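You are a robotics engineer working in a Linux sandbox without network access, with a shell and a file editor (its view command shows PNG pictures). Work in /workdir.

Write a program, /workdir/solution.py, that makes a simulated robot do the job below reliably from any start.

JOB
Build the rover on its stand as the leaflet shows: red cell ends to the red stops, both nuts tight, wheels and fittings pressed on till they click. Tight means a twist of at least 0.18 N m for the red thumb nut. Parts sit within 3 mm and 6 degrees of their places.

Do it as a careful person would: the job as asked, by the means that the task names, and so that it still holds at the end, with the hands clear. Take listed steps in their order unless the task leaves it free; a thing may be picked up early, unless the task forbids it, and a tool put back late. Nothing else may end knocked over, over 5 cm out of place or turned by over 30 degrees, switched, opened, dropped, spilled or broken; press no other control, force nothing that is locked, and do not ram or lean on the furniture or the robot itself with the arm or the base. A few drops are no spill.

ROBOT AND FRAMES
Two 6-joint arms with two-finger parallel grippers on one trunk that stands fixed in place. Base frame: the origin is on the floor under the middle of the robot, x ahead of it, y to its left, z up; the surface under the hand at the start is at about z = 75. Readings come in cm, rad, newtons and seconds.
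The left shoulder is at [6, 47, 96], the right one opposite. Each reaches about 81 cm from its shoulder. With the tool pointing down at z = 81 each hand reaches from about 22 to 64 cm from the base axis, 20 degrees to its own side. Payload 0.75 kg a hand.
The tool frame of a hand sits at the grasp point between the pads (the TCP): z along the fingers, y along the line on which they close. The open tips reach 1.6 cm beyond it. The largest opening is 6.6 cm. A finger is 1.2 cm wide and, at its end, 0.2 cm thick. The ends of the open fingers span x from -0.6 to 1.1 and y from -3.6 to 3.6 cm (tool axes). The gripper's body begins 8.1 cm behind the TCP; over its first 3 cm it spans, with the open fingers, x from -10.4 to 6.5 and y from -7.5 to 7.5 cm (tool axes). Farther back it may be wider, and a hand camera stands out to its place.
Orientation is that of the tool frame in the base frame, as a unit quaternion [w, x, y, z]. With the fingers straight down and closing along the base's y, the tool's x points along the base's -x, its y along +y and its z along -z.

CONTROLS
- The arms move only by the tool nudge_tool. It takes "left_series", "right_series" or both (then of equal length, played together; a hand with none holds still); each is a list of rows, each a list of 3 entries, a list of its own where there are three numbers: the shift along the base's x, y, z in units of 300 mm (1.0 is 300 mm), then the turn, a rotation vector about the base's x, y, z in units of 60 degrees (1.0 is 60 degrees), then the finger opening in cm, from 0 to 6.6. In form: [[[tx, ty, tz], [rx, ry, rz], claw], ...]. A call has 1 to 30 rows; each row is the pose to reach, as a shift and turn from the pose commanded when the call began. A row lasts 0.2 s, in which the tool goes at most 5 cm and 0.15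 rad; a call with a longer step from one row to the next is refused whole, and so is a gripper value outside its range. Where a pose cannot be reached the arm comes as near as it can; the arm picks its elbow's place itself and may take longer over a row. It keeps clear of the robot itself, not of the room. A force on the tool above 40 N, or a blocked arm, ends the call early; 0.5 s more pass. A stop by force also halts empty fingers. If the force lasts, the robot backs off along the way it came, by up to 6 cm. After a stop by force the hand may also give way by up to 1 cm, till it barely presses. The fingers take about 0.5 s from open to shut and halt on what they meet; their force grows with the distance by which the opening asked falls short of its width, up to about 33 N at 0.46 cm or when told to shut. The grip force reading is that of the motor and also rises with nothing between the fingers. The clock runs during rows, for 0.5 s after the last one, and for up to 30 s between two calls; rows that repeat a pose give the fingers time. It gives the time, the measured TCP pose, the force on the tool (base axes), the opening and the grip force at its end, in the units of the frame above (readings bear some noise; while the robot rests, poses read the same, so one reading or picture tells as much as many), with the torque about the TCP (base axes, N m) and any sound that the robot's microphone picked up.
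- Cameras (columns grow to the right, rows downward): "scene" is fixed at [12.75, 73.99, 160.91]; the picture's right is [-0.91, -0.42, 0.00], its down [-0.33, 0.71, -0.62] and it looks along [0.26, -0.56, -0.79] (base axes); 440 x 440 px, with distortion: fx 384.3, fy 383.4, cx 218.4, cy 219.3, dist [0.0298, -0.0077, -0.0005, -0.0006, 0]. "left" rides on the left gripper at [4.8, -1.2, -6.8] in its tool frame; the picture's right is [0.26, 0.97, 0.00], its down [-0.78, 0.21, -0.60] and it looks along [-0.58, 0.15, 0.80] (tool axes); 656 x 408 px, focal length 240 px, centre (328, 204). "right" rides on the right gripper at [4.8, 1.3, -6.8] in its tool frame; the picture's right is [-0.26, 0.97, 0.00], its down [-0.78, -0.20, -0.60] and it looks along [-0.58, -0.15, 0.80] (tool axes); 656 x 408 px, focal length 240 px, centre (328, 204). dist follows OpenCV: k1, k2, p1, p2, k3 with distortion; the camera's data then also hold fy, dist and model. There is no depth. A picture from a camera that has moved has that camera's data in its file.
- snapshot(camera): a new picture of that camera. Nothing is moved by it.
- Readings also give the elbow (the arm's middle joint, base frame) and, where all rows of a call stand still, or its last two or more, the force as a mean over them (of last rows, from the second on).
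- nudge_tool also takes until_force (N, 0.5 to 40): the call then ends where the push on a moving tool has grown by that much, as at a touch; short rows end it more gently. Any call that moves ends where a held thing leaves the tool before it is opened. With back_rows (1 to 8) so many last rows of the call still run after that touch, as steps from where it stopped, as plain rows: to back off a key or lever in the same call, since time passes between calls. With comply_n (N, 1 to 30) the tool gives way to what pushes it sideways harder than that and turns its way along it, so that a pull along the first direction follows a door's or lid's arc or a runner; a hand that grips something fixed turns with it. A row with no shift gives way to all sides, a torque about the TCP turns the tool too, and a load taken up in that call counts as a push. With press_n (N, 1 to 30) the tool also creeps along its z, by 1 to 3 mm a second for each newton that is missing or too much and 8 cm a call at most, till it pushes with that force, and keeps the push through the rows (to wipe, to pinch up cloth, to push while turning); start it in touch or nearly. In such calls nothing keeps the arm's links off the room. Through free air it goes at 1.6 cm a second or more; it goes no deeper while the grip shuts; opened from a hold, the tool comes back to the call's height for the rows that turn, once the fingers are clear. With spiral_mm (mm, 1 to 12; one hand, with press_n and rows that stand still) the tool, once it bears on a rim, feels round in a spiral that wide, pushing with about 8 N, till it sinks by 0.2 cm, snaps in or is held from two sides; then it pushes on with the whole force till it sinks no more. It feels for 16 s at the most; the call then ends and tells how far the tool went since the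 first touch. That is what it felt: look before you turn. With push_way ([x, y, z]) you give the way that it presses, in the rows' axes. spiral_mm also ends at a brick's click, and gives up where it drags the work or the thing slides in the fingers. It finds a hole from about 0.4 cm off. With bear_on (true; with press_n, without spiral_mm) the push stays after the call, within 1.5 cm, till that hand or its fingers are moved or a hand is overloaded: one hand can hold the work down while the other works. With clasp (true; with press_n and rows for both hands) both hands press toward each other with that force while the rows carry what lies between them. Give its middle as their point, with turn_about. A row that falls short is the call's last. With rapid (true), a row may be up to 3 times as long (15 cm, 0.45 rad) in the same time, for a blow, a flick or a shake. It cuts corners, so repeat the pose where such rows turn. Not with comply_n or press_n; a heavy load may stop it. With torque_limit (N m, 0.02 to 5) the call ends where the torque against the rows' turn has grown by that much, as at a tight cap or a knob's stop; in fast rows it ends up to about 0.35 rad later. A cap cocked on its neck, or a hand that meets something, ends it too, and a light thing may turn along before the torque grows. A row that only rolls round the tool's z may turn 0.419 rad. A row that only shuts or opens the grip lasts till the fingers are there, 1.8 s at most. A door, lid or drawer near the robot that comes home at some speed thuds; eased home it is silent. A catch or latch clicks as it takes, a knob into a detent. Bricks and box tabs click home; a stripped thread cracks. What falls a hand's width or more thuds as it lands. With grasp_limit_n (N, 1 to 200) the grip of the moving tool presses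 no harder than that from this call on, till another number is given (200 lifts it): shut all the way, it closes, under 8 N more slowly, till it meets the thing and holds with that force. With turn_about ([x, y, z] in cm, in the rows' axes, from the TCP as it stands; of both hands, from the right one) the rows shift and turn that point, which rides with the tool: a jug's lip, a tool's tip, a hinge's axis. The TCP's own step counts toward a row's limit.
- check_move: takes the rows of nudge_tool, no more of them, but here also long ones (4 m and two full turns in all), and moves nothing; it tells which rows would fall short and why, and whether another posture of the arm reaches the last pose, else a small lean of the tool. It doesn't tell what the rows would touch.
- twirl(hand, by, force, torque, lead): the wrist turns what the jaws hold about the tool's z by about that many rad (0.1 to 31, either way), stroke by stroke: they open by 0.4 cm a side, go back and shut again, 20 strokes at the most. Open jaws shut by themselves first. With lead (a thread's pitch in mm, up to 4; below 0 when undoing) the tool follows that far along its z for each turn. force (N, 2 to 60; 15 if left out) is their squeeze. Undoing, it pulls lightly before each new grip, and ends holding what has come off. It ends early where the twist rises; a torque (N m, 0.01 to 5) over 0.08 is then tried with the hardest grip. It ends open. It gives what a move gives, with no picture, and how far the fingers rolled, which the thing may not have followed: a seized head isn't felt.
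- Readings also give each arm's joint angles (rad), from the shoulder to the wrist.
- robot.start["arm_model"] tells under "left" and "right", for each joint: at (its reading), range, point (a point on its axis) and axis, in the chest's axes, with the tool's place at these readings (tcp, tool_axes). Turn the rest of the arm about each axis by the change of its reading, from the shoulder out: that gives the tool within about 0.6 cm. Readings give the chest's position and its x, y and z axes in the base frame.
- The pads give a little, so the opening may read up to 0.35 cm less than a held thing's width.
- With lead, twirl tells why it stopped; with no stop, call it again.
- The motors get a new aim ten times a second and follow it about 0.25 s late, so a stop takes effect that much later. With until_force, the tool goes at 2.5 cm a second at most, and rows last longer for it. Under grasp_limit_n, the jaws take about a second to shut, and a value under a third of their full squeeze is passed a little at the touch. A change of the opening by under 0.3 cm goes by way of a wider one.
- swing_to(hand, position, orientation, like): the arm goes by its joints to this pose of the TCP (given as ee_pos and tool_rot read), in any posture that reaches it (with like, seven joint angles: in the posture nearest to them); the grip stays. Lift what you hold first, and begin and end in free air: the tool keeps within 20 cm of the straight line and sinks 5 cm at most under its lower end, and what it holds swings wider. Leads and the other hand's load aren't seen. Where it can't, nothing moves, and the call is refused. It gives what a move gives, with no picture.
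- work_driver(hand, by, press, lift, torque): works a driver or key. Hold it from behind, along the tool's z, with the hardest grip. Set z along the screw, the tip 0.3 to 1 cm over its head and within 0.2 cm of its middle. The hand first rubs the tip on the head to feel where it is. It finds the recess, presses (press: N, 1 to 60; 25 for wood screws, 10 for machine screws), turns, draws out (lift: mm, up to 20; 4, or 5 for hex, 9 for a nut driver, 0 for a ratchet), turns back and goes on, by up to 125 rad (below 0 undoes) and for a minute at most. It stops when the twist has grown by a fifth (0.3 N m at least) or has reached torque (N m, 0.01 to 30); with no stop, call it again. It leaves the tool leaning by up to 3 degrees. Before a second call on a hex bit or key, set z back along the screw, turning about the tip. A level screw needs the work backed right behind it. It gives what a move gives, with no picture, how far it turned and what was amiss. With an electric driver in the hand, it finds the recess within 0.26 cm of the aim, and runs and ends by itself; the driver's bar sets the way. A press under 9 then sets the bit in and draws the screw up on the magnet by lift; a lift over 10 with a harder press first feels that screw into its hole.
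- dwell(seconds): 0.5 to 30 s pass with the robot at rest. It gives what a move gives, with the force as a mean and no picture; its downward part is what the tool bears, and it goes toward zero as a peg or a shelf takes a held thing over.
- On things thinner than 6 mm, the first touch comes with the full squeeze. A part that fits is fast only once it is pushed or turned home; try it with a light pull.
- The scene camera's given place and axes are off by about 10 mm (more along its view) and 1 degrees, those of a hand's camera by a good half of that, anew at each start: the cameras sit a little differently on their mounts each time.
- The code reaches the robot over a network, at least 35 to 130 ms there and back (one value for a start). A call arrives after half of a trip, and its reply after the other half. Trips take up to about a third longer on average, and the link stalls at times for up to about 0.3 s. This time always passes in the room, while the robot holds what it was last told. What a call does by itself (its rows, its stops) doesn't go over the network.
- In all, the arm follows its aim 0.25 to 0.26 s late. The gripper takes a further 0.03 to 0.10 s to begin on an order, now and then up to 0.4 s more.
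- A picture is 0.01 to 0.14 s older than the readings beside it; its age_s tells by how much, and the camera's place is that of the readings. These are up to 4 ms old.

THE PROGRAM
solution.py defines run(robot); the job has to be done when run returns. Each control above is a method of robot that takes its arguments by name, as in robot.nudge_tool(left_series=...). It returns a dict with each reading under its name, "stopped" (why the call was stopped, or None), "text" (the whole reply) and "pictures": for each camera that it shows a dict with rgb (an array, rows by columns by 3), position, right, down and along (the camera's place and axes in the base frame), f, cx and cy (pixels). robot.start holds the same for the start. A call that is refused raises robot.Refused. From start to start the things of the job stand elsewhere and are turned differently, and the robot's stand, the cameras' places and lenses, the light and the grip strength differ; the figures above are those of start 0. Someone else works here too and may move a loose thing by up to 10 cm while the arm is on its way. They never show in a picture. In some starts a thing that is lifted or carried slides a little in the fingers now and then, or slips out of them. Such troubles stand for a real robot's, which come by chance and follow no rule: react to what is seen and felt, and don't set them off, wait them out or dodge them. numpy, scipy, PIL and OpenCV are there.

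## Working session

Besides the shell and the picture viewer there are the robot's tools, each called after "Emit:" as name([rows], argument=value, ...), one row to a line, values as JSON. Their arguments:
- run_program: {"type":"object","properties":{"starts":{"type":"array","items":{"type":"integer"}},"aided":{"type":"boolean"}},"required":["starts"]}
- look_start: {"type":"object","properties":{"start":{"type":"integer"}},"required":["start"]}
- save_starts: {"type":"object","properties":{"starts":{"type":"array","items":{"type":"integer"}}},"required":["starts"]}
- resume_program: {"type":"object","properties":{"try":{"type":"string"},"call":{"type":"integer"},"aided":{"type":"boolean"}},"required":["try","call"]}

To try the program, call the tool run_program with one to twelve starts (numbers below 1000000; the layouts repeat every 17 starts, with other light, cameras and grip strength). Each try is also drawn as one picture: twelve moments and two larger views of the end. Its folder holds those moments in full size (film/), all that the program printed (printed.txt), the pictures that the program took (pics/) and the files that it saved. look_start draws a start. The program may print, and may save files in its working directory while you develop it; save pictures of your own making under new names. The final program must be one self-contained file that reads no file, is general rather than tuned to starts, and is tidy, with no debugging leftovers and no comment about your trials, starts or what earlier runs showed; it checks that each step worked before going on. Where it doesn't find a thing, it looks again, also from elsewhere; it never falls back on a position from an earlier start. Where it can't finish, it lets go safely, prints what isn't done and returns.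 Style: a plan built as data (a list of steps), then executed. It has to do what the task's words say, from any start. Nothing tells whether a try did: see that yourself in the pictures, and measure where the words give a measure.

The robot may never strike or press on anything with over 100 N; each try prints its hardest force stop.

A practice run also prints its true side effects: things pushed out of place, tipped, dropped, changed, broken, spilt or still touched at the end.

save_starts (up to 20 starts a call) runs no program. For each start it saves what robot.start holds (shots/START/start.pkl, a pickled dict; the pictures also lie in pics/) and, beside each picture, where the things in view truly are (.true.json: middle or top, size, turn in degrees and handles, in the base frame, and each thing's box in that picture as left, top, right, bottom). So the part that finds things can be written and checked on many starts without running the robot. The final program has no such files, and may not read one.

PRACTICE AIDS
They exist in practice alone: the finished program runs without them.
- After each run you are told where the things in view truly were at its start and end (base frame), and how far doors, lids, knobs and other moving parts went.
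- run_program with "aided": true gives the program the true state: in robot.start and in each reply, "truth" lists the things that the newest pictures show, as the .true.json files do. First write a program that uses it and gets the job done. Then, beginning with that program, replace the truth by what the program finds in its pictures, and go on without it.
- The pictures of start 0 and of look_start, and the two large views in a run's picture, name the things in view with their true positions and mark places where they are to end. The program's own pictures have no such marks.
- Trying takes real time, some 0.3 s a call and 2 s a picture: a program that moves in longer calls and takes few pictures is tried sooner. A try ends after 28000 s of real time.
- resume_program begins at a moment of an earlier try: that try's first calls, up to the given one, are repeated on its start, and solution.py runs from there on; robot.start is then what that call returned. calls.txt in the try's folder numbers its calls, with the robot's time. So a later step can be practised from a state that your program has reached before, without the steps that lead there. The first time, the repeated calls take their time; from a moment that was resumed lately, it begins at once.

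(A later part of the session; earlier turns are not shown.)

```bash
cd /workdir; cat src/e_world.py
```

```text
# ---------------------------------------------------------------- what is known, and how well

def lever(offset):
    """Turns a step about one point into the same step about the point that lies offset from it."""
    x, y, z = offset
    out = np.eye(6)
    out[:3, 3:] = [[0, z, -y], [-z, 0, x], [y, -x, 0]]
    return out


def both(axes):
    return np.kron(np.eye(2), axes[:3, :3])


class Filter:
    """A Kalman filter over the errors of all frames: the arms, their cameras and the things."""

    def __init__(self):
        self.covariance, self.frames = np.zeros((0, 0)), []

    def enrol(self, frame, covariance):
        old = len(self.covariance)
        self.covariance = np.pad(self.covariance, (0, len(covariance)))
        self.covariance[old:, old:] = covariance
        self.frames.append(frame)
        return slice(old, len(self.covariance))

    def rewrite(self, slot, slopes, noise):
        """Makes the errors in a slot a linear function of the present errors, plus noise."""
        rows = slopes @ self.covariance
        own = rows @ slopes.T + noise
        self.covariance[slot], self.covariance[:, slot] = rows, rows.T
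        self.covariance[slot, slot] = own

    def correct(self, slopes, information, pull):
        shared = self.covariance @ slopes.T
        gain = shared @ np.linalg.inv(np.eye(len(slopes)) + information @ slopes @ shared)
        self.covariance -= gain @ information @ shared.T
        self.covariance = (self.covariance + self.covariance.T) / 2
        change = gain @ pull
        for frame in self.frames:
            frame.adjust(change[frame.slot])


class Frame:
    """An estimated pose that rides on a parent frame, or stands in the room if it has none."""

    def __init__(self, estimator, parent, local, covariance):
        self.filter, self.parent, self.local = estimator, parent, local
        self.slot = estimator.enrol(self, covariance)

    @property
    def pose(self):
        return self.local if self.parent is None else self.parent.pose @ self.local

    def adjust(self, change):
        self.local = moved(self.local, change)

    def slopes(self, about):
        """The frame's step about a point, for unit errors in the filter."""
        if self.parent is None:
            out, axes = np.zeros((6, len(self.filter.covariance))), np.eye(4)
        else:
            out, axes = self.parent.slopes(about), self.parent.pose
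        out[:, self.slot] += lever(about - self.pose[:3, 3]) @ both(axes)
        return out

    def doubt(self, other, about=None):
        """Slopes and covariance of this frame's step as seen from another."""
        about = self.pose[:3, 3] if about is None else about
        slopes = self.slopes(about) - (0 if other is None else other.slopes(about))
        return slopes, slopes @ self.filter.covariance @ slopes.T

    def attach(self, parent, noise):
        """Lets the frame ride on another from now on; the noise is in base axes."""
        outer = np.eye(4) if parent is None else parent.pose
        axes = both(outer).T
        self.filter.rewrite(self.slot, axes @ self.doubt(parent)[0], axes @ noise @ axes.T)
        self.parent, self.local = parent, inv(outer) @ self.pose

    def loosen(self, noise):
        """Lets the frame have moved by some amount, given in base axes."""
        axes = np.eye(6) if self.parent is None else both(self.parent.pose).T
        self.filter.covariance[self.slot, self.slot] += axes @ noise @ axes.T

    def reset(self, parent, local, covariance):
        self.parent, self.local = parent, local
        self.filter.rewrite(self.slot, np.zeros((6, len(self.filter.covariance))), covariance)

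    def measure(self, other, found, guess, covariance, floor):
        """Takes in a fit, made from a guess with that covariance, whose own error is at least floor."""
        pull = found.information @ step_between(self.pose, found.pose) + np.linalg.solve(covariance, step_between(guess, found.pose))
        damping = np.linalg.inv(np.eye(6) + found.information @ floor)
        self.filter.correct(self.doubt(other)[0], damping @ found.information, damping @ pull)

    def confine(self, where, covariance):
        """Takes in that the frame's parent holds it near some pose."""
        self.measure(self.parent, Fit(where, information=np.linalg.inv(covariance)), where, covariance, 0 * covariance)


class ToolFrame(Frame):
    """The true pose of a tool: its reading, corrected for the joints' offsets and a small local error."""

    OFFSETS, WOBBLE = np.eye(6) * (1.7 * DEG) ** 2, spread(0.08, 0.25)

    def __init__(self, estimator, linkage):
        self.filter, self.linkage, self.parent = estimator, linkage, None
        self.offsets, self.wobble, self.joints, self.read, self.local = np.zeros(6), np.zeros(6), None, None, None
        self.slot = estimator.enrol(self, np.kron(np.diag([1, 0]), self.OFFSETS) + np.kron(np.diag([0, 1]), self.WOBBLE))

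    def take(self, joints, place):
        if self.joints is not None:
            travel = np.abs(joints - self.joints).max()
            kept = np.exp(-travel / 0.5 - 0.02 * (travel > 0.0025))
            slopes = np.zeros((6, len(self.filter.covariance)))
            slot = slice(self.slot.start + 6, self.slot.stop)
            slopes[:, slot] = kept * np.eye(6)
            self.filter.rewrite(slot, slopes, (1 - kept ** 2) * self.WOBBLE)
            self.wobble = kept * self.wobble
        self.read = pose(place, self.linkage.tool(joints)[:3, :3])
        exact = self.linkage.joints(self.read)
        self.joints = exact if np.abs(exact - joints).max() < 0.01 else joints
        self.adjust(np.zeros(12))

    def adjust(self, change):
        self.offsets, self.wobble = self.offsets + change[:6], self.wobble + change[6:]
        if self.joints is not None:
            bent = self.linkage.tool(self.joints + self.offsets) @ inv(self.linkage.tool(self.joints))
            self.local = moved(bent @ self.read, self.wobble)

    def joints_for(self, tools):
        """The joint readings at which the tool truly has some poses."""
        tools = np.array(tools)
        tools[..., :3, 3] -= self.wobble[:3]
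        tools[..., :3, :3] = turn(-self.wobble[3:]) @ tools[..., :3, :3]
        return self.linkage.joints(tools) - self.offsets

    def pose_at(self, joints):
        return moved(self.linkage.tool(joints + self.offsets), self.wobble)

    def slopes(self, about):
        out = np.zeros((6, len(self.filter.covariance)))
        out[:, self.slot] = lever(about - self.local[:3, 3]) @ np.c_[self.linkage.jacobian(self.joints + self.offsets), np.eye(6)]
        return out


class Thing(Frame):
    def __init__(self, estimator, kind):
        super().__init__(estimator, None, np.eye(4), np.eye(6))
        self.kind, self.credit = kind, 0.0
        self.taken_from, self.lost, self.sought, self.fitted = None, False, False, False

    @property
    def middle(self):
        return carry(self.pose, self.kind.middle)

    def solids(self):
        return placed(self.kind.solids, self.pose)

    def spin(self, toward):
        """Turns the frame as near to some pose as the thing's symmetry allows."""
        own = inv(self.pose) @ toward
        angle = np.arctan2(own[1, 0] - own[0, 1], own[0, 0] + own[1, 1])
        self.local = self.local @ rot_z(angle if self.kind.round else PI * round(angle / PI))

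    def might_be(self, where, seen_from):
        offset = carry(where, self.kind.middle) - self.middle
        covariance = self.doubt(seen_from, self.middle)[1][:3, :3] + 0.4 ** 2 * np.eye(3)
        axes = [2] if self.kind.round else [0, 1, 2]
        alike = (np.abs if self.kind is STAND else np.array)((where[:3, axes] * self.pose[:3, axes]).sum(0))
        return offset @ np.linalg.solve(covariance, offset) < 16 and alike.min() > 0.9


class Candidate:
    """A fit of some kind of thing in one view."""

    def __init__(self, quality, found, guess, covariance, camera):
        self.quality, self.found, self.guess, self.covariance, self.camera = quality, found, guess, covariance, camera

    def seen_from(self, camera):
        """Fit, guess and covariance for a newer estimate of the camera's pose."""
        since = camera @ inv(self.camera)
        axes, old = both(since), self.found
        found = Fit(since @ old.pose, old.score, old.count, axes @ old.information @ axes.T)
        return found, since @ self.guess, axes @ self.covariance @ axes.T


def camera_of(picture):
    axes = np.array([picture[name] for name in ("right", "down", "along")]).T
    return pose(picture["position"], Rotation.from_matrix(axes).as_matrix())


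class Eye:
    """A hand's tool frame and the camera that rides on it."""

    MOUNT = spread([0.35, 0.3, 0.6], 0.45)

    def __init__(self, estimator, side, reply):
        self.side, self.linkage = side, Linkage(side)
        self.tool = ToolFrame(estimator, self.linkage)
        self.take(reply)
        self.mount = inv(self.tool.read) @ camera_of(reply["pictures"][side])
        self.lens = Frame(estimator, self.tool, self.mount, self.MOUNT)
        self.greys, self.calibrations = [], 0

    def take(self, reply):
        self.tool.take(np.delete(reply[self.side + "_joint angles"], 2), reply[self.side + "_ee_pos"])
        self.gap = reply[self.side + "_finger_gap"]

    def aim(self, view):
        """Gives a view the newest estimate of where it was taken from."""
        view.camera = self.lens.pose
        view.blockers = placed(fingers(self.gap) + knuckles(self.gap), self.tool.pose)

    def view(self, picture):
        read = camera_of(picture) @ inv(self.mount)
        self.tool.take(self.linkage.joints(read), read[:3, 3])
        pixels = picture["rgb"][::4, ::4].reshape(-1, 3).astype(float)
        pale = pixels[(pixels.max(1) > 70) & (pixels.min(1) > 0.65 * pixels.max(1))]
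        if len(pale) > 500 and len(self.greys) < 12:
            self.greys.append(np.median(pale, 0))
        view = View(picture, self.lens.pose, GREY / np.median(self.greys or [GREY], 0))
        self.aim(view)
        view.block(view.blockers)
        return view

    def calibrate(self, view):
        """Finds the camera's place on the hand from the outline of the fingers."""
        view.camera, view.blockers = self.lens.pose, []
        tool = self.tool.pose
        covariance = 1.5 * self.tool.doubt(self.lens)[1] + spread(0.03, 0.1)
        ends = fingers(self.gap, (TIP[2], -2.2))
        guesses = [moved(tool, np.linalg.cholesky(covariance) @ offset)
                   for offset in np.random.default_rng(0).normal(size=(4, 6)) * [[0], [.7], [.7], [.7]]]
        found, guess = max(((fit([view], ends, guess, covariance, rounds=4, riders=fingers(self.gap, (-2.2, -6))), guess)
                            for guess in guesses), key=lambda pair: pair[0].score)
        if found.score > 0.62:
            self.tool.measure(self.lens, found, guess, covariance, spread([0.04, 0.03, 0.08], 0.4))
        self.aim(view)
        view.block(view.blockers)
        return found.score


def sight_errors(camera, kind, where, quality):
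    """The least error of a thing's pose as found in one picture."""
    middle = carry(where, kind.middle)
    way = middle - camera[:3, 3]
    across = 0.3 * norm(way) / 240 / min(quality, 1) ** 2.5
    floor = spread(across, 1.5 * across / kind.size / DEG)
    floor[:3, :3] += np.outer(way, way) * (across / kind.size) ** 2
    arm = lever(where[:3, 3] - middle)
    return arm @ floor @ arm.T


SURE, LIKELY = 0.76, 0.5


class World:
    """The things that were found, and how pictures bear on them."""

    def __init__(self):
        self.filter, self.things, self.hints, self.chart = Filter(), [], [], Chart()

    def of(self, kind):
        return [thing for thing in self.things if thing.kind is kind]

    def riders(self, base):
        """The parts that are fitted on a thing, or on one another upon it."""
        direct = [thing for thing in self.things if thing.parent is base]
        return direct + [rider for thing in direct for rider in self.riders(thing)]

    def in_front(self, view, middle, size, without=(), only_seen=False):
        """The solids of the things that may hide a ball."""
        eye, out = view.camera[:3, 3], []
        way, distance = unit(middle - eye), norm(middle - eye)
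        for thing in view.seen if only_seen else self.things:
            offset = thing.middle - eye
            along = offset @ way
            if thing not in without and along - thing.kind.size < distance + size \
                    and norm(offset - along * way) < thing.kind.size + size * max(along, 0) / distance + 0.5:
                out += thing.solids()
        return out

    def load(self, thing):
        """The solids of the parts that are fitted on a thing, in its own frame."""
        return [solid for rider in self.riders(thing) for solid in placed(rider.kind.solids, inv(thing.pose) @ rider.pose)]

    def observe(self, eye, view, thing, least=0.62, slacks=((0, 0),), mover=None):
        """Measures a thing where it is believed to be, give or take the first slack (cm, degrees) that fits well.

        The slack is the thing's own, or that of a mover on which it rides.
        Tells True if it is seen, False if it isn't there, and None if the picture doesn't tell."""
        eye.aim(view)
        kind, where = thing.kind, thing.pose
        if (thing.middle - view.camera[:3, 3]) @ view.camera[:3, 2] < 1:
            return None
        riders, load = (self.riders(thing), self.load(thing)) if kind is not STAND else ([], [])
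        others = self.in_front(view, thing.middle, kind.size, [thing, *riders])
        share = filling(view, kind, where, others)[1]
        sideways = view.camera[:3, :2].T @ thing.doubt(eye.lens, thing.middle)[1][:3, :3] @ view.camera[:3, :2]
        vague = np.sqrt(np.trace(sideways)) > 0.05 * norm(thing.middle - view.camera[:3, 3])
        if share < min(0.15, 1 / kind.size) or vague and not isinstance(thing.parent, ToolFrame):
            return None
        fits = []
        for slack in (spread(*amounts) for amounts in slacks):
            covariance = 3 * thing.doubt(eye.lens)[1] + spread(0.04, 0.4) + slack
            found = fit([view], kind.solids + load, where, covariance, others)
            quality = found.score * filling(view, kind, found.pose, others + placed(load, found.pose))[0] / kind.clarity
            fits.append((quality * (found.count >= 16) * 0.8 ** len(fits), quality, found, covariance, slack))
            if quality > max(least, 0.55) and found.count >= 16:
                break
        _, quality, found, covariance, slack = max(fits, key=lambda entry: entry[0])
        self.last = found, quality, share
        if found.count < 16 or quality < least:
            return False if found.count and quality < (0.65 * least if share > 0.5 else 0.1 * (found.count >= 24)) else None
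        (mover or thing).loosen(slack)
        thing.measure(eye.lens, found, where, covariance, sight_errors(view.camera, kind, where, quality * share ** 0.3))
        thing.credit += quality * share
        view.seen += [thing] * (thing not in view.seen)
        return True

    def track(self, eye, view, thing, point, mover):
        """Measures a thing by what it and its load show round one point; the mover on which it rides may have slid."""
        eye.aim(view)
        where, solids = thing.pose, thing.kind.solids + self.load(thing)
        near = [solid for solid in solids if solid.distance(carry(inv(where), point[None]))[0] < 4]
        others = self.in_front(view, thing.middle, thing.kind.size, [thing, *self.riders(thing)])
        fits = []
        for handicap, slack in ((0, spread(0, 0)), (0.05, spread((0.45, 0.45, 0.2), (0.5, 0.5, 2.5)))):
            covariance = 3 * thing.doubt(eye.lens)[1] + spread(0.12, 0.5) + slack
            found = fit([view], near, where, covariance, others, riders=[solid for solid in solids if solid not in near])
            fits.append((found.score - handicap, found, covariance, slack))
        score, found, covariance, slack = max(fits, key=lambda entry: entry[0])
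        if found.count < 40 or score < 0.28:
            return False
        mover.loosen(slack)
        arm = lever(where[:3, 3] - point)
        thing.measure(eye.lens, found, where, covariance, arm @ spread(0.11, 0.7) @ arm.T)
        self.last = found, score, 0
        return True

    def refit(self, view, thing, guess, covariance):
        """A thing's fit from a guess, or None if it would be out of sight there."""
        kind = thing.kind
        others = self.in_front(view, carry(guess, kind.middle), kind.size, [thing])
        if filling(view, kind, guess, others)[1] < 0.3:
            return None
        found = fit([view], kind.solids, guess, covariance, others)
        return Candidate(found.score * filling(view, kind, found.pose, others)[0] / kind.clarity, found, guess, covariance, view.camera)

    def check_ends(self, eye, view, thing):
        """Turns a thing end for end if the picture suits that better."""
        eye.aim(view)
        found = [self.refit(view, thing, guess, spread(0.25, 3)) for guess in [thing.pose] + thing.kind.twins(thing.pose)]
        if None not in found and found[-1].quality > found[0].quality + 0.04:
            self.adopt(eye, view, thing, found[-1], True, True)

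    def candidates(self, eye, view, kind, rests, wanted, without=None, rise=0.0, tilt=2.5):
        """Fits of a kind of thing that lies in view, at some rise over the table and give or take a tilt; the likeliest first."""
        eye.aim(view)
        out, camera = [], view.camera[:3, 3]
        taken = view.cover([s for thing in view.seen for s in thing.solids() if not rise or s.corners[:, 2].max() > TABLE + rise + 1.5])
        for rest in rests:
            guesses = scan(view, kind, rest, rise, wanted, taken, 2 + kind.count)
            for guess in guesses + [other for guess in guesses[:kind.count + 1] for other in kind.twins(guess)]:
                middle = carry(guess, kind.middle)
                others = self.in_front(view, middle, kind.size, [without], True)
                if filling(view, kind, guess, others)[1] < 0.4:
                    continue
                own = eye.lens.doubt(None, middle)[1]
                way = (middle - camera) / (camera[2] - middle[2]) * np.sqrt(own[2, 2] + (0.8 if rise else 0.3))
                covariance = spread(0.3 + 0.03 * kind.size, (tilt, tilt, 7))
                covariance[:3, :3] += np.outer(way, way)
                covariance[3:5, 3:5] += own[3:5, 3:5]
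                arm = lever(guess[:3, 3] - middle)
                covariance = arm @ covariance @ arm.T
                for depth in (0, -1.2, 1.2) if norm(way) * kind.size > 8 else (0,):
                    start = pose(depth * way) @ guess
                    found = fit([view], kind.solids, start, covariance, others, rounds=4, tries=2500)
                    fill, share = filling(view, kind, found.pose, others)
                    if found.count >= 20 and share > (0.5 if kind.size > 8 else 0.65):
                        quality = found.score * fill / kind.clarity * min(1, 0.5 + 0.7 * share)
                        out.append((quality + 0.08 * (rest == 0), Candidate(quality, found, start, covariance, view.camera)))
        return [candidate for _, candidate in sorted(out, key=lambda entry: -entry[0])]

    def overlapping(self, kind, where):
        """The known things that fill some of the room which such a thing would take."""
        apart = [norm(thing.middle - carry(where, kind.middle)) for thing in self.things]
        return [thing for thing, distance in zip(self.things, apart) if distance < 1.7 or distance < thing.kind.size + kind.size
                and (thing.kind.hull.distance(carry(inv(thing.pose) @ where, kind.coarse)) < 0.3).mean() > 0.3]

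    def nearby(self, eye, view, thing, fallen):
        """Fits of a thing near where it was; a fallen one may lie aslant, or upon others."""
        kind, was, out = thing.kind, thing.middle, []
        others = [other for other in self.things if other is not thing and norm(other.middle - was) < 18 + other.kind.size]
        for other in others:
            if other not in view.seen:
                self.observe(eye, view, other)
        points = np.concatenate([np.zeros((1, 3))] + [carry(other.pose, other.kind.coarse) for other in others])
        for rise in (0, 2.5, 5, 7.5) if fallen else (0,):
            props = cKDTree(points[(points[:, 2] > TABLE + rise - 1) | (points[:, 2] == 0), :2])

            def wanted(cells):
                return (np.linalg.norm((cells - was)[:, :2], axis=1) < 16) & ((props.query(cells[:, :2])[0] < 0.7 * kind.size) | (rise == 0))

            out += self.candidates(eye, view, kind, range(len(kind.rests)), wanted, thing, rise, 7 if fallen else 2.5)
        return out

    def adopt(self, eye, view, thing, candidate, afresh, fallen=False):
        """Measures a thing by a candidate; afresh forgets all but that it lies level on the table, which a fallen one need not."""
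        eye.aim(view)
        found, guess, covariance = candidate.seen_from(view.camera)
        kind = thing.kind
        if afresh:
            height, lean = kind.flatness
            rest = max(kind.rests, key=lambda rest: rest[2, :3] @ guess[2, :3])
            level = pose(carry(found.pose, kind.middle), turn_onto(found.pose[:3, :3] @ rest[2, :3], UP) @ found.pose[:3, :3])
            level[2, 3] = TABLE + kind.raised + carry(rest, kind.middle)[2]
            if fallen:
                off = step_between(level, found.pose @ pose(kind.middle))
                height, lean = max(height, 3 * (abs(off[2]) - 0.7)), max(lean, 3 * (norm(off[3:]) / DEG - lean - 1))
            thing.reset(None, level @ pose(-kind.middle), spread((20, 20, height), (lean, lean, 40)))
            thing.credit = 0
        elif kind.round or kind is STAND:
            thing.spin(found.pose)
        floor = sight_errors(view.camera, kind, found.pose, 0.85 * candidate.quality)
        thing.measure(eye.lens, found, guess, covariance, floor)
        thing.credit += candidate.quality
        view.seen += [thing] * (thing not in view.seen)

    def discover(self, eye, view, kind, rests, least):
        """Takes in the things of a kind that a view shows and that weren't yet seen in it; least is the bar for missing ones."""
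        for candidate in self.candidates(eye, view, kind, rests, lambda cells: cells[:, 0] > 0):
            eye.aim(view)
            where = candidate.seen_from(view.camera)[0].pose
            rivals = self.overlapping(kind, where)
            if any(rival in view.seen for rival in rivals):
                continue
            if candidate.quality < (least if len(self.of(kind)) < kind.count else SURE):
                if candidate.quality > 0.4:
                    self.hints.append((candidate.quality, kind, where))
                continue
            same = [thing for thing in self.of(kind) if thing not in view.seen and thing.might_be(where, eye.lens)]
            if len(same) == 1:
                self.adopt(eye, view, same[0], candidate, False)
            elif not same and all(rival.credit < candidate.quality * (3 if rival.kind is kind else 1) for rival in rivals):
                self.things = [thing for thing in self.things if thing not in rivals] + [Thing(self.filter, kind)]
                self.adopt(eye, view, self.things[-1], candidate, True)
```

```bash
cd /workdir; cat src/f_arm.py src/g_planner.py; cat dev/hooks.py
```

```text
# ---------------------------------------------------------------- moving an arm

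class Trouble(Exception):
    """Something didn't go as planned; the step may be tried anew."""


class Arm(Eye):
    """Moves by joint readings. Friction leaves each joint behind its command, so the rows lead by that much."""

    PLAY = np.array([4.5, 3.0, 5.8, 1.1, 0.7, 3.0]) / 1000
    PLAY_PER_CM = np.array([0, 0.17, 0, 0, 0, 0]) / 1000
    SAG = np.array([0, 19.0, 8.4, 0.5, 2.0, -1.3]) / 1000
    SCATTER = np.array([2.0, 2.0, 3.0, 2.5, 3.0, 3.0]) / 1000
    STIFFNESS = np.array([170, 190, 175, 50, 50, 15.0])

    def __init__(self, robot, estimator, side):
        self.robot = robot
        super().__init__(estimator, side, robot.start)
        self.claw, self.held, self.grip, self.heard = WIDEST, None, None, ""
        self.command, self.sag, self.sag_doubt, self.adrift = self.joints - self.SAG, self.SAG, np.full(6, 0.012 ** 2), False

    @property
    def joints(self):
        return self.tool.joints

    @property
    def pose(self):
        return self.tool.pose

    @property
    def clicked(self):
        """Whether a part was heard to snap in, and not to pop out since."""
        return self.heard.rfind("snap") > self.heard.rfind("pop")

    def take(self, reply):
        super().take(reply)
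        self.force, self.torque = (np.array(reply[self.side + name]) for name in ("_contact_force", "_torque"))

    def call(self, control, **arguments):
        reply = getattr(self.robot, control)(**arguments)
        self.take(reply)
        self.heard += " " + str(reply.get("heard") or "")
        return reply

    def send(self, commands):
        """Leads the commanded joints through some postures; tells why the arm stopped early, if it did."""
        tools, commands = [self.linkage.tool(self.command)], np.clip(commands, LOWEST + 0.002, HIGHEST - 0.002)
        for command in commands:
            tools += list(between(tools[-1], self.linkage.tool(command), 4.9, 0.147))
        while len(tools) > 1:
            rows = []
            for tool in tools[1:31]:
                step = step_between(tools[0], tool)
                if norm(step[3:]) > 2.8:
                    break
                rows.append([(step[:3] / 30).tolist(), (step[3:] * 3 / PI).tolist(), float(self.claw)])
            reply = self.call("nudge_tool", **{self.side + "_series": rows})
            stopped = reply["stopped"] or next((key for key in reply if "out of reach" in key), None)
            if stopped:
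                self.command = self.joints if reply["stopped"] else self.linkage.joints(tools[len(rows)])
                self.sag, self.sag_doubt, self.adrift = self.SAG, np.full(6, 0.025 ** 2), True
                return stopped
            tools = tools[len(rows):]
        self.command = commands[-1]
        return None

    def play(self, posture):
        tool = self.linkage.tool(posture)
        return self.PLAY + self.PLAY_PER_CM * norm((tool[:3, 3] - 12 * tool[:3, 2] - self.linkage.shoulder)[:2])

    def follow(self, path, push=None):
        """Goes through postures, one a row. With push (N, base axes) it is taken to end in touch."""
        lead, last, commands, before = np.zeros(6), self.joints, [], self.joints
        for posture in path:
            moving = np.abs(posture - last) > 0.0009
            lead, last = np.where(moving, np.sign(posture - last), lead), np.where(moving, posture, last)
            extra = 0 if push is None else self.linkage.jacobian(posture)[:3].T @ push / 100 / self.STIFFNESS
            commands.append(posture - self.sag + lead * self.play(posture) + extra)
        stopped = self.send(commands + commands[-1:])
        travel = np.abs(self.joints - before)
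        self.sag_doubt = self.sag_doubt + (0.02 * travel.max()) ** 2 + 0.0009 ** 2
        if not stopped and push is None:
            off = self.joints - self.command - self.sag + lead * self.play(path[-1])
            off += (lead == 0) * np.sign(off) * self.play(path[-1])
            gain = ((lead != 0) | (travel > 0.004)) / (1 + self.SCATTER ** 2 / self.sag_doubt)
            self.learn(self.sag + gain * off, travel.max() > 0.25)
            self.sag_doubt = (1 - gain) * self.sag_doubt
        return stopped

    def learn(self, sag, far):
        """Takes in how the joints lag. After a long move, an odd lag means that the command isn't where it was thought to be."""
        if far and (self.adrift or np.abs(sag - self.SAG).max() > 0.036):
            self.command, sag, self.adrift = self.command + sag - self.SAG, self.SAG, False
        self.sag = np.clip(sag, self.SAG - 0.06, self.SAG + 0.06)

    def postures(self, tools):
        path = self.tool.joints_for(tools)
        if (path < LOWEST).any() or (path > HIGHEST).any() or (path[:, 2] + self.tool.offsets[2] < CRANK + 0.05).any() \
                or np.abs(np.diff(np.r_[[self.joints], path], axis=0)).max() > 1:
            raise Trouble("a pose is out of reach")
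        return path

    def go(self, path, push=None):
        stopped = self.follow(path, push)
        if stopped:
            raise Trouble(f"the {self.side} arm stopped: {stopped}")

    def line(self, target, stride=1.5):
        """Goes straight to a pose through free air."""
        self.go(self.postures(between(self.pose, target, stride, 0.1)))

    def bear(self, *targets, push=(0, 0, 0)):
        """Goes slowly through poses where it may touch something."""
        legs = [between(start, end, 0.3, 0.05) for start, end in zip((self.pose, *targets), targets)]
        self.go(self.postures(np.concatenate(legs)), push)

    def miss(self, target, point=TIP):
        return carry(target, point) - carry(self.pose, point)

    def settle(self, target, tolerance, along=None, point=TIP):
        """Corrects the pose till a point of the hand is near its aim or meets something; along one direction it may be farther off."""
        sag = self.sag
        for attempt in range(12):
            miss = self.miss(target, point)
            if attempt and max(-self.force @ unit(miss), norm(self.force) - 6) > 8:
                self.sag = sag
                self.relax()
                return
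            if along is not None:
                miss -= 0.7 * along * (miss @ along)
            if norm(miss) < tolerance * (1 + attempt / 12) and norm(step_between(self.pose, target)[3:]) < 0.7 * DEG:
                return
            self.line(target)

    def jaws(self, opening):
        self.claw = float(np.clip(opening, 0, WIDEST))
        self.send([self.command])

    def relax(self):
        """Takes the command back to where the arm is, so that it no longer pushes."""
        self.send([self.joints - self.sag])

    def snapshot(self):
        return self.view(self.robot.snapshot(camera=self.side)["pictures"][self.side])


# ---------------------------------------------------------------- grips, and room for the hand

X, Y, Z = np.eye(3)
SPINS = np.array([rot_z(k * PI / 20) for k in range(40)])


@functools.cache
def hand_shape(gap):
    solids = fingers(gap) + knuckles(gap) + HAND_BODY
    return np.array([s.planes for s in solids]), np.concatenate([s.corners for s in solids])


def clearance(tool, gap, points):
    """How far some points are from the fingers and from the rest of the hand."""
    local = (points - tool[:3, 3]) @ tool[:3, :3]
    local = local[(np.abs(local[:, :2]) < (13, 10)).all(1) & (local[:, 2] < 3.5) & (local[:, 2] > -26)]
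    planes = hand_shape(round(gap, 1))[0]
    distance = (local @ planes[..., :3].reshape(-1, 3).T + planes[..., 3].ravel()).reshape(-1, len(planes), 6).max(2)
    return distance[:, :2].min(initial=2), distance[:, 2:].min(initial=2.5)


def headroom(tools, gap):
    """How high the fingers and the rest of the hand are over the table."""
    heights = tools[..., 2, :3] @ hand_shape(round(gap, 1))[1].T + tools[..., 2, 3:] - TABLE
    return heights[..., :16].min(-1), heights[..., 16:].min(-1)


def crowding(finger_room, body_room):
    cost = 2 * ramp(finger_room, 0.35, 0) ** 2 + 3 * ramp(body_room, 2.2, 0.4) ** 2
    return np.where((finger_room > 0) & (body_room > 0.4), cost, np.inf)


class Grip:
    """A way to hold a thing: the tool's pose in the thing's frame, the thing's width there and the opening before."""

    def __init__(self, tool, width, opening, cost):
        self.tool, self.width, self.opening, self.cost = tool, width, opening, cost


def grips(point, closing, approach, width, depth, leans=(0, 15, -15, 30, -30), room=0.6, cost=0.0, tip=TIP):
    """Grips whose tips pass a point by some depth, leaning about the line on which they close."""
    out = []
    for lean, sign in itertools.product(leans, SIGNS):
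        y, z = sign * np.array(closing, float), turn(np.array(closing) * lean * DEG) @ approach
        tool = pose(point + depth * z, np.array([np.cross(y, z), y, z]).T) @ pose(-tip)
        out.append(Grip(tool, width, min(width + 2 * room, WIDEST), cost + (lean / 40) ** 2))
    return out


WIDE, FEW = (0, 15, -15, 30, -30, 42, -42), (0, 20, -20, 38, -38)
FITTING_GRIPS = {
    STAND: grips((0, 0, 0.45), Y, -Z, 5.15, 0.33, (0, 8, -8), 0.55),
    CHASSIS: [g for s in SIGNS for g in grips((6.2 * s, 0, 1.35), X, -Z, 3.3, 0, (0, 15, -15), 0.3)],
    MOTOR: grips((0, 0, 2.6), Y, X, 2.44, 0.5, WIDE, 0.45) + grips((0, 0, 2.6), Y, Z, 2.44, 0.5, (45, -45), cost=1)[:2]
    + grips((0, 0, 3.6), Y, -Z, 2.5, 0.5, (45,), cost=1),
    CELL: grips((0, 0, 3.25), Y, X, 1.8, 0.4, WIDE, 0.5) + grips((0, 0, 3.6), Y, -Z, 1.8, 0.4, (45,), cost=1),
    BUMPER: [g for lean in WIDE + (50, -50)
             for g in grips((np.clip(0.2 - lean / 75, 0.2, 0.6), 0, max(1.95, 1.85 - lean / 150)), Y, -Z, 3.16, 0, [lean])],
    DECK: [g for a in range(0, 180, 30) for g in grips((2.4, 0, 1.5), rot_z(a * DEG)[:3, 0], -Z, 2.56, 0.3)],
    NUT: grips((0, 0, 1.0), Y, -Z, 2.55, 0.3, (0, 6, -6, 12, -12, 24, -24, 40, -40, 49, -49), tip=TIP * Z),
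    SENSOR: grips((-0.54, 0, 2.15), Y, -Z, 4.5, 0.55, (0, 20, -20, 35, 45, 55, 70, 90, 135, -70, -90, -110), 0.45)
    + grips((-0.54, 0, 2.45), Y, -Z, 4.5, 0.45, (-42, -48, -52), 0.45, -1)
    + grips((-0.54, 0, 1.6), Y, -Z, 4.5, 0.35, (-123, -132, -141), 0.45, -8)
    + grips((0.3, 0, 2.15), Y, -Z, 4.45, 0.3, (42, 50, 58), 0.45, 4)
    + [g for s in SIGNS for g in grips((-0.54, 1.75 * s, 2.15), Z, X, 2.1, 0.5, s * np.array([0, -20, -33, -42, -50]), cost=1.5)]
    + [g for s in SIGNS for g in grips((-0.54, 0, 2.15), unit([0, 4.5, 2.1 * s]), X, 4.9, 0.5, (42, -42, 50.5, -50.5), cost=3)],
    BOARD: [g for x in (0, -1.5, 1.5) for g in grips((x, 0, 1.19), Y, -Z, 4.8, 0.45, WIDE + (49, -49), cost=abs(x) / 2)]
    + grips((0, 0, 1.19), X, -Z, 6.0, 0.45, WIDE, cost=4),
    ANTENNA: grips((0, 0, 2.5), Y, -Z, 1.2, 0.4, WIDE + (55, -55, 70, -70), 0.8),
    LIDAR: grips((0, 0, 2.0), Y, -Z, 4.76, 0.45, WIDE + (50, -50)),
    WHEEL: grips((0, 0, 2.3), Y, X, 5.88, 0.4, (0, 8, -8, 15, -15, 22, -22, 30, -30, 42, -42, 55, -55, 90, -90))
    + grips((-2.55, 0, 2.3), Z, X, 2.2, 0.55, (0, 20, -20, 40, -40), 0.5, 0.8),
}
# By its top end the antenna is offered to the other hand.
OFFER = grips((0, 0, 7.0), Y, -Z, 0.7, 0.45, (-55,), 0.9)[0]
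# These only take a thing up, as when it has fallen against another or on its back.
SPARE_GRIPS = {
    MOTOR: [g for z in (0.8, 4.5) for g in grips((0, 0, z), Y, X, 2.46, 0.45, FEW, 0.4, 5)],
    CELL: [g for z in (0.9, 5.6) for g in grips((0, 0, z), Y, X, 1.8, 0.35, FEW, 0.4, 5)],
    BUMPER: [g for s in SIGNS for g in grips((0.33, 3.7 * s, 0.68), X, Z, 2.23, 0.4, FEW[:3], cost=5)]
    + [g for s in SIGNS for t in SIGNS for g in grips((0.05, 3.7 * s, 0.68), Z, t * X, 1.37, 0.25, FEW[:3], cost=5)],
    NUT: grips((0, 0, 0.95), Y, Z, 2.55, 0.25, FEW, cost=5, tip=TIP * Z) + grips((0, 0, 1.1), Y, X, 2.55, 0.3, FEW, cost=5),
    SENSOR: [g for s in SIGNS for g in grips((0.3, 1.32 * s, 2.15), Z, -X, 1.7, 0.45, FEW[:3], cost=5)]
    + grips((0, 0, 0.75), Y, Z, 1.8, 0.28, FEW[:3], cost=5),
    BOARD: [g for x in (-1.3, 1.3) for g in grips((x, 0, 1.19), Y, Z, 4.8, 0.35, FEW, cost=5)],
    ANTENNA: [OFFER] + grips((0, 0, 6.0), Y, X, 0.75, 0.15, FEW, 0.8, 5),
    LIDAR: grips((0, 0, 1.5), Y, Z, 4.76, 0.45, FEW, cost=5) + grips((0, 0, 2.2), Y, X, 4.76, 0.45, FEW, cost=5),
}
GRIPS = {kind: FITTING_GRIPS[kind] + SPARE_GRIPS.get(kind, []) for kind in KIT}


@functools.cache
def hand_kind(gap):
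    """A hand as a thing that the other one must keep clear of, with room for its fingertips to open."""
    tips = [tip for wider in (0.8, 1.6) for tip in fingers(gap + wider, (TIP[2], -0.4))]
    return Kind("hand", 0, fingers(gap) + tips + knuckles(gap) + HAND_BODY, "black", 1, [])


def hand_pose(arm, kind, grip, where, obstacles, run_up=None):
    """The least cost of holding a thing at some pose by some grip, and the tool's pose for that."""
    tools = where @ (SPINS if kind.round else SPINS[:1]) @ grip.tool
    back = tools.copy()
    back[:, :3, 3] -= 3.5 * tools[:, :3, 2] if run_up is None else run_up
    costs = strain(arm.tool.joints_for(tools)) + 0.3 * strain(arm.tool.joints_for(back)) + grip.cost / 2
    costs += 2.5 * (1 + tools[:, 2, 2]) + crowding(*headroom(tools, grip.opening))
    costs += 1.5 * ramp(unit(tools[:, :3, :3] @ (arm.mount[:3, 3] - TIP))[:, 2], 0.6, 0.1)
    best = np.inf, None
    for k in np.argsort(costs):
        if costs[k] >= best[0]:
            break
        room = np.minimum(clearance(tools[k], grip.opening, obstacles), clearance(back[k], grip.opening, obstacles))
        if run_up is None and 0 < room[0] and room[1] <= 0.4:
            steeper = tools[k], tools[k] @ shift(z=-2), shift(z=2) @ back[k]
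            room = np.min([clearance(tool, grip.opening, obstacles) for tool in steeper], 0)
        if costs[k] + crowding(*room) < best[0]:
            best = costs[k] + crowding(*room), tools[k]
    return best


def joint_way(arm, postures):
    """Rows along straight lines of the joints, from the present posture through some others."""
    path = [arm.joints]
    for posture in postures:
        start = path[-1]
        tools = [arm.linkage.tool(start + (posture - start) * share) for share in np.linspace(0, 1, 7)]
        steps = np.array([step_between(a, b) for a, b in zip(tools, tools[1:])])
        count = int(6 * max(np.linalg.norm(steps[:, :3], axis=1).max() / 4.2, np.linalg.norm(steps[:, 3:], axis=1).max() / 0.13)) + 1
        path += [start + (posture - start) * (k + 1) / count for k in range(count)]
    return np.array(path[1:-1] + [path[-1] + (path[-2] - path[-1]) * share for share in (0.4, 0.1, 0)])


def way_room(arm, path, obstacles, height=0.8):
    """For each posture on a path, how far the hand and what it holds stay from some points and from a height over the table."""
    rooms = []
    for posture in path:
        tool = arm.tool.pose_at(posture)
        room = min(*clearance(tool, max(arm.gap, arm.claw), obstacles), *headroom(tool, WIDEST))
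        if arm.held is not None:
            kind, where = arm.held.kind, tool @ arm.held.local
            near = obstacles[np.linalg.norm(obstacles - carry(where, kind.middle), axis=1) < kind.size + 2.5]
            room = min(room, kind.hull.distance(carry(inv(where), near)).min(initial=2.5) - 0.2,
                       carry(where, kind.hull.corners)[:, 2].min() - TABLE - height)
        rooms.append(room)
    return np.array(rooms)


def plan_way(arm, target, obstacles):
    """A path of postures to a tool pose that keeps clear of some points, over them if need be."""
    goal, best = arm.tool.joints_for(target), (-np.inf, None)
    if np.maximum(LOWEST - goal, goal - HIGHEST).max() > 0.2 or headroom(target, WIDEST)[1] < 0:
        raise Trouble("a pose is out of reach")
    ends, end_rooms = np.array([arm.pose[:2, 3], target[:2, 3]]), way_room(arm, [arm.joints, goal], obstacles) - 0.1
    inward = unit((arm.linkage.shoulder - (target[:3, 3] + arm.pose[:3, 3]) / 2) * [1, 1, 0])
    for rise, pull in ((0, 0), (2, 0), (5, 0), (9, 0), (5, 6), (13, 6), (9, 13), (16, 13)):
        level = max(target[2, 3], arm.pose[2, 3]) + rise
        vias = []
        for end in (arm.pose, target) if rise else ():
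            for extra in (0, 2, 4, 7, 10):
                via = arm.tool.joints_for(pose((pull + extra) * inward + (level - end[2, 3]) * UP) @ end)
                if np.isfinite(strain(via)):
                    vias.append(via)
                    break
        path = joint_way(arm, vias + [goal])
        fine = np.concatenate([path, (path + np.r_[[arm.joints], path[:-1]]) / 2])
        away = np.linalg.norm(np.array([arm.tool.pose_at(posture)[:2, 3] for posture in fine])[:, None] - ends, axis=2)
        rooms = way_room(arm, fine, obstacles)
        margin = (rooms - np.minimum((end_rooms + 0.25 * away).min(1), 1.9)).min()
        if margin >= 0:
            return path
        if rooms.min() >= min(*end_rooms, 0.5):
            best = max(best, (margin, path), key=lambda entry: entry[0])
    if best[1] is None:
        raise Trouble("no clear way for the hand")
    return best[1]


# ================= development hooks =================
import pickle, sys, os, time, traceback, base64, zlib
np.set_printoptions(precision=2, suppress=True, linewidth=200)
DEV = dict(calls=0, log=open('log.txt', 'w'), pics=[], t0=time.time(), time=0)
def say(*a):
    print('[%d %.0fs]' % (DEV['calls'], DEV['time']), *a, file=DEV['log'], flush=True)
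class Spy:
    def __init__(s, r): s.r = r; s.start = r.start; s.Refused = r.Refused
    def __getattr__(s, k):
        def call(**kw):
            out = getattr(s.r, k)(**kw); DEV['calls'] += 1; DEV['time'] = out.get('time_s', DEV['time']); DEV['reply'] = out
            extra = [l for l in out['text'].splitlines() if not l.startswith(('time_s', 'left_', 'right_', 'chest', 'left joints allow', 'right joints allow', 'Picture', 'picture'))][:4] if k != 'snapshot' or out.get('heard') else []
            if out.get('stopped') or extra: say('   !', k, out.get('stopped'), extra)
            with open('replies.pkl', 'ab') as f: pickle.dump((DEV['calls'], k, kw, {a: b for a, b in out.items() if a != 'pictures'}), f)
            return out
        return call
def wrap_method(cls, name, after):
    old = getattr(cls, name)
    def new(self, *a, **k):
        out = old(self, *a, **k); after(self, out, *a, **k); return out
    setattr(cls, name, new)
_obs = World.observe
def observe(self, eye, view, thing, *a, **k):
    before = inv(eye.pose) @ thing.pose; self.last = None; out = _obs(self, eye, view, thing, *a, **k)
    if self.last is not None:
        d = step_between(before, inv(eye.pose) @ thing.pose); f, q, share = self.last
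        DEV['pics'].append((DEV['calls'], thing.kind.name, out, inv(view.camera) @ f.pose, eye.side))
        if not DEV.get('quiet'): say('  see', thing.kind.name, out, 'q%.2f sh%.2f n%d' % (q, share, f.count), 'd', d[:3], (d[3:] / DEG).round(1))
    return out
World.observe = observe
_track = World.track
def track(self, eye, view, thing, point, mover):
    before = inv(eye.pose) @ thing.pose; p = carry(inv(thing.pose), point); self.last = None; out = _track(self, eye, view, thing, point, mover)
    say('  track', out, *(('s%.2f n%d' % (self.last[1], self.last[0].count), 'raw', thing.pose[:3, :3].T @ (carry(self.last[0].pose, p) - point), 'd', thing.pose[:3, :3].T @ (carry(thing.pose, p) - point)) if out else ()))
    return out
World.track = track
def _snap(self, view):
    with open('views.pkl', 'ab') as f: pickle.dump((DEV['calls'], self.side, cv2.imencode('.png', view.rgb.clip(0, 255).astype(np.uint8))[1], view.camera, self.pose, self.gap), f)
wrap_method(Arm, 'snapshot', _snap)
wrap_method(Arm, 'jaws', lambda s, o, *a, **k: say('  jaws', s.side, a, 'gap', s.gap))
def _settle(s, o, target, tol, along=None, point=TIP): say('  settled', s.miss(target, point), (step_between(s.pose, target)[3:] / DEG).round(1), 'F', s.force)
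wrap_method(Arm, 'settle', _settle)
wrap_method(Workshop, 'route', lambda s, o, t, *g: say('route', t.kind.name, t.middle, o[0].side, 'grip', GRIPS[t.kind].index(o[1]), 'lean %.0f' % np.degrees(np.arccos(-o[2][2, 2])), 'relay', o[3] if o[3] is None or o[3] is MID_AIR else o[3][:3, 3]))
wrap_method(Workshop, 'relocate', lambda s, o, a, v, t, *k: say('relocate', t.kind.name, o, t.middle))
wrap_method(Workshop, 'weigh', lambda s, o, v, t, g: o[0] > 0.45 and say('  weigh', len(v), t.kind.name, '%.2f' % o[0], carry(o[1].found.pose, t.kind.middle), 'x', o[1].found.pose[:3, 0], 'z', o[1].found.pose[:3, 2]))
wrap_method(Workshop, 'recover', lambda s, o, t: say('recovered', t.kind.name, t.middle, 'z', t.pose[:3, 2]))
class Pickler(pickle.Pickler):
    def persistent_id(s, o):
        if isinstance(o, Kind): return ('kind', o.name)
        if isinstance(o, Grip): return ('grip', [(k.name, G.index(o)) for k, G in GRIPS.items() if o in G][0])
        if isinstance(o, (Spy, View)): return ('robot' if isinstance(o, Spy) else 'none', 0)
        if isinstance(o, type) and globals().get(o.__name__) is o and o.__module__ == Kind.__module__: return ('class', o.__name__)
class Unpickler(pickle.Unpickler):
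    def persistent_load(s, p):
        kinds = {k.name: k for k in [*globals().values(), hand_kind(0.7)] if isinstance(k, Kind)}
        return {'kind': lambda: kinds[p[1]], 'grip': lambda: GRIPS[kinds[p[1][0]]][p[1][1]], 'robot': lambda: DEV.get('robot'), 'none': lambda: None, 'class': lambda: globals()[p[1]]}[p[0]]()
def save_state(b, tag=''):
    b.world.last = None
    with open('state_%d.pkl' % DEV['calls'], 'wb') as f: Pickler(f).dump(b)
    say('STATE', tag, 'rss %d MB' % (__import__('resource').getrusage(0).ru_maxrss / 1024))
def begin(robot):
    DEV['robot'] = Spy(robot)
    if RESUME is None: return Builder(DEV['robot'])
    import io
    DEV['calls'] = RESUME[0]
    b = Unpickler(io.BytesIO(zlib.decompress(base64.b64decode(RESUME[1])))).load()
    for a in b.arms.values(): a.adrift = getattr(a, 'adrift', True)
    for t in b.world.things: t.sought = getattr(t, 'sought', False)
    b.shunned = {k: v if len(v) == 2 * len(GRIPS[k]) else np.zeros(2 * len(GRIPS[k])) for k, v in b.shunned.items()}
    return b
def finish():
    pickle.dump(DEV['pics'], open('fits.pkl', 'wb')); say('END real %.0fs' % (time.time() - DEV['t0']))
def things(b):
    say('things', '; '.join('%s %.1f %s' % (t.kind.name, t.credit, t.middle.round(1)) for t in b.world.things))
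def rel(b, seat, thing):
    where, way = b.goal(seat); now = nearest_spin(thing.pose, where) if thing.kind.round else thing.pose
    base = b.parts[seat.base].pose; d = step_between(inv(base) @ where, inv(base) @ now)
    return 'off seat %s %s' % (base[:3, :3].T @ (thing.middle - carry(where, thing.kind.middle)), (d[3:] / DEG).round(1))
def _bear(s, o, target, *a, **k): say('  bore' if not a else '  rubbed %.2f' % (norm((target - a[5])[:3, 3]) / 2), s.miss(target), (step_between(s.pose, target)[3:] / DEG).round(1), 'F', s.force, 'gap', s.gap)
wrap_method(Arm, 'bear', _bear)
wrap_method(Builder, 'misfit', lambda s, o, seat, thing: say('  misfit %.2f %.2f %.1f' % (o[0], norm(o[1]), o[2] / DEG), rel(s, seat, thing)))
wrap_method(Builder, 'enter', lambda s, o, arm, seat: say('enter', o))
wrap_method(Builder, 'roll', lambda s, o, arm, axis, hold, a, b, push=None: say('  roll %.0f twist %.2f' % ((b - a) / DEG, arm.torque[2]), (inv(axis) @ arm.pose @ inv(hold))[:3, 3]))
wrap_method(Builder, 'press_home', lambda s, o, *a: say('press_home', o))
wrap_method(Builder, 'burden', lambda s, o, st: say('burden %.1f' % o, st[:2, 3], '%.0f' % (heading(st) / DEG)))
wrap_method(Builder, 'rehearse', lambda s, o, st: say('  rehearse', '; '.join('%s g%.1f h%.1f' % (t.kind.name, c.min(), h) for t, (c, h) in o.items() if c.min() > 3 or h > 1)))
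wrap_method(Builder, 'draw', lambda s, o, st, step: say('drawn', step_between(st.pose, step), step_between(s.stand_was, nearest_spin(st.pose, s.stand_was))[:3], '%.0f' % (wrap(2 * (heading(st.pose) - heading(s.stand_was))) / 2 / DEG)))
wrap_method(Builder, 'seated', lambda s, o, arm, seat, t: say('SEATED', seat.name, o, rel(s, seat, t)))
```

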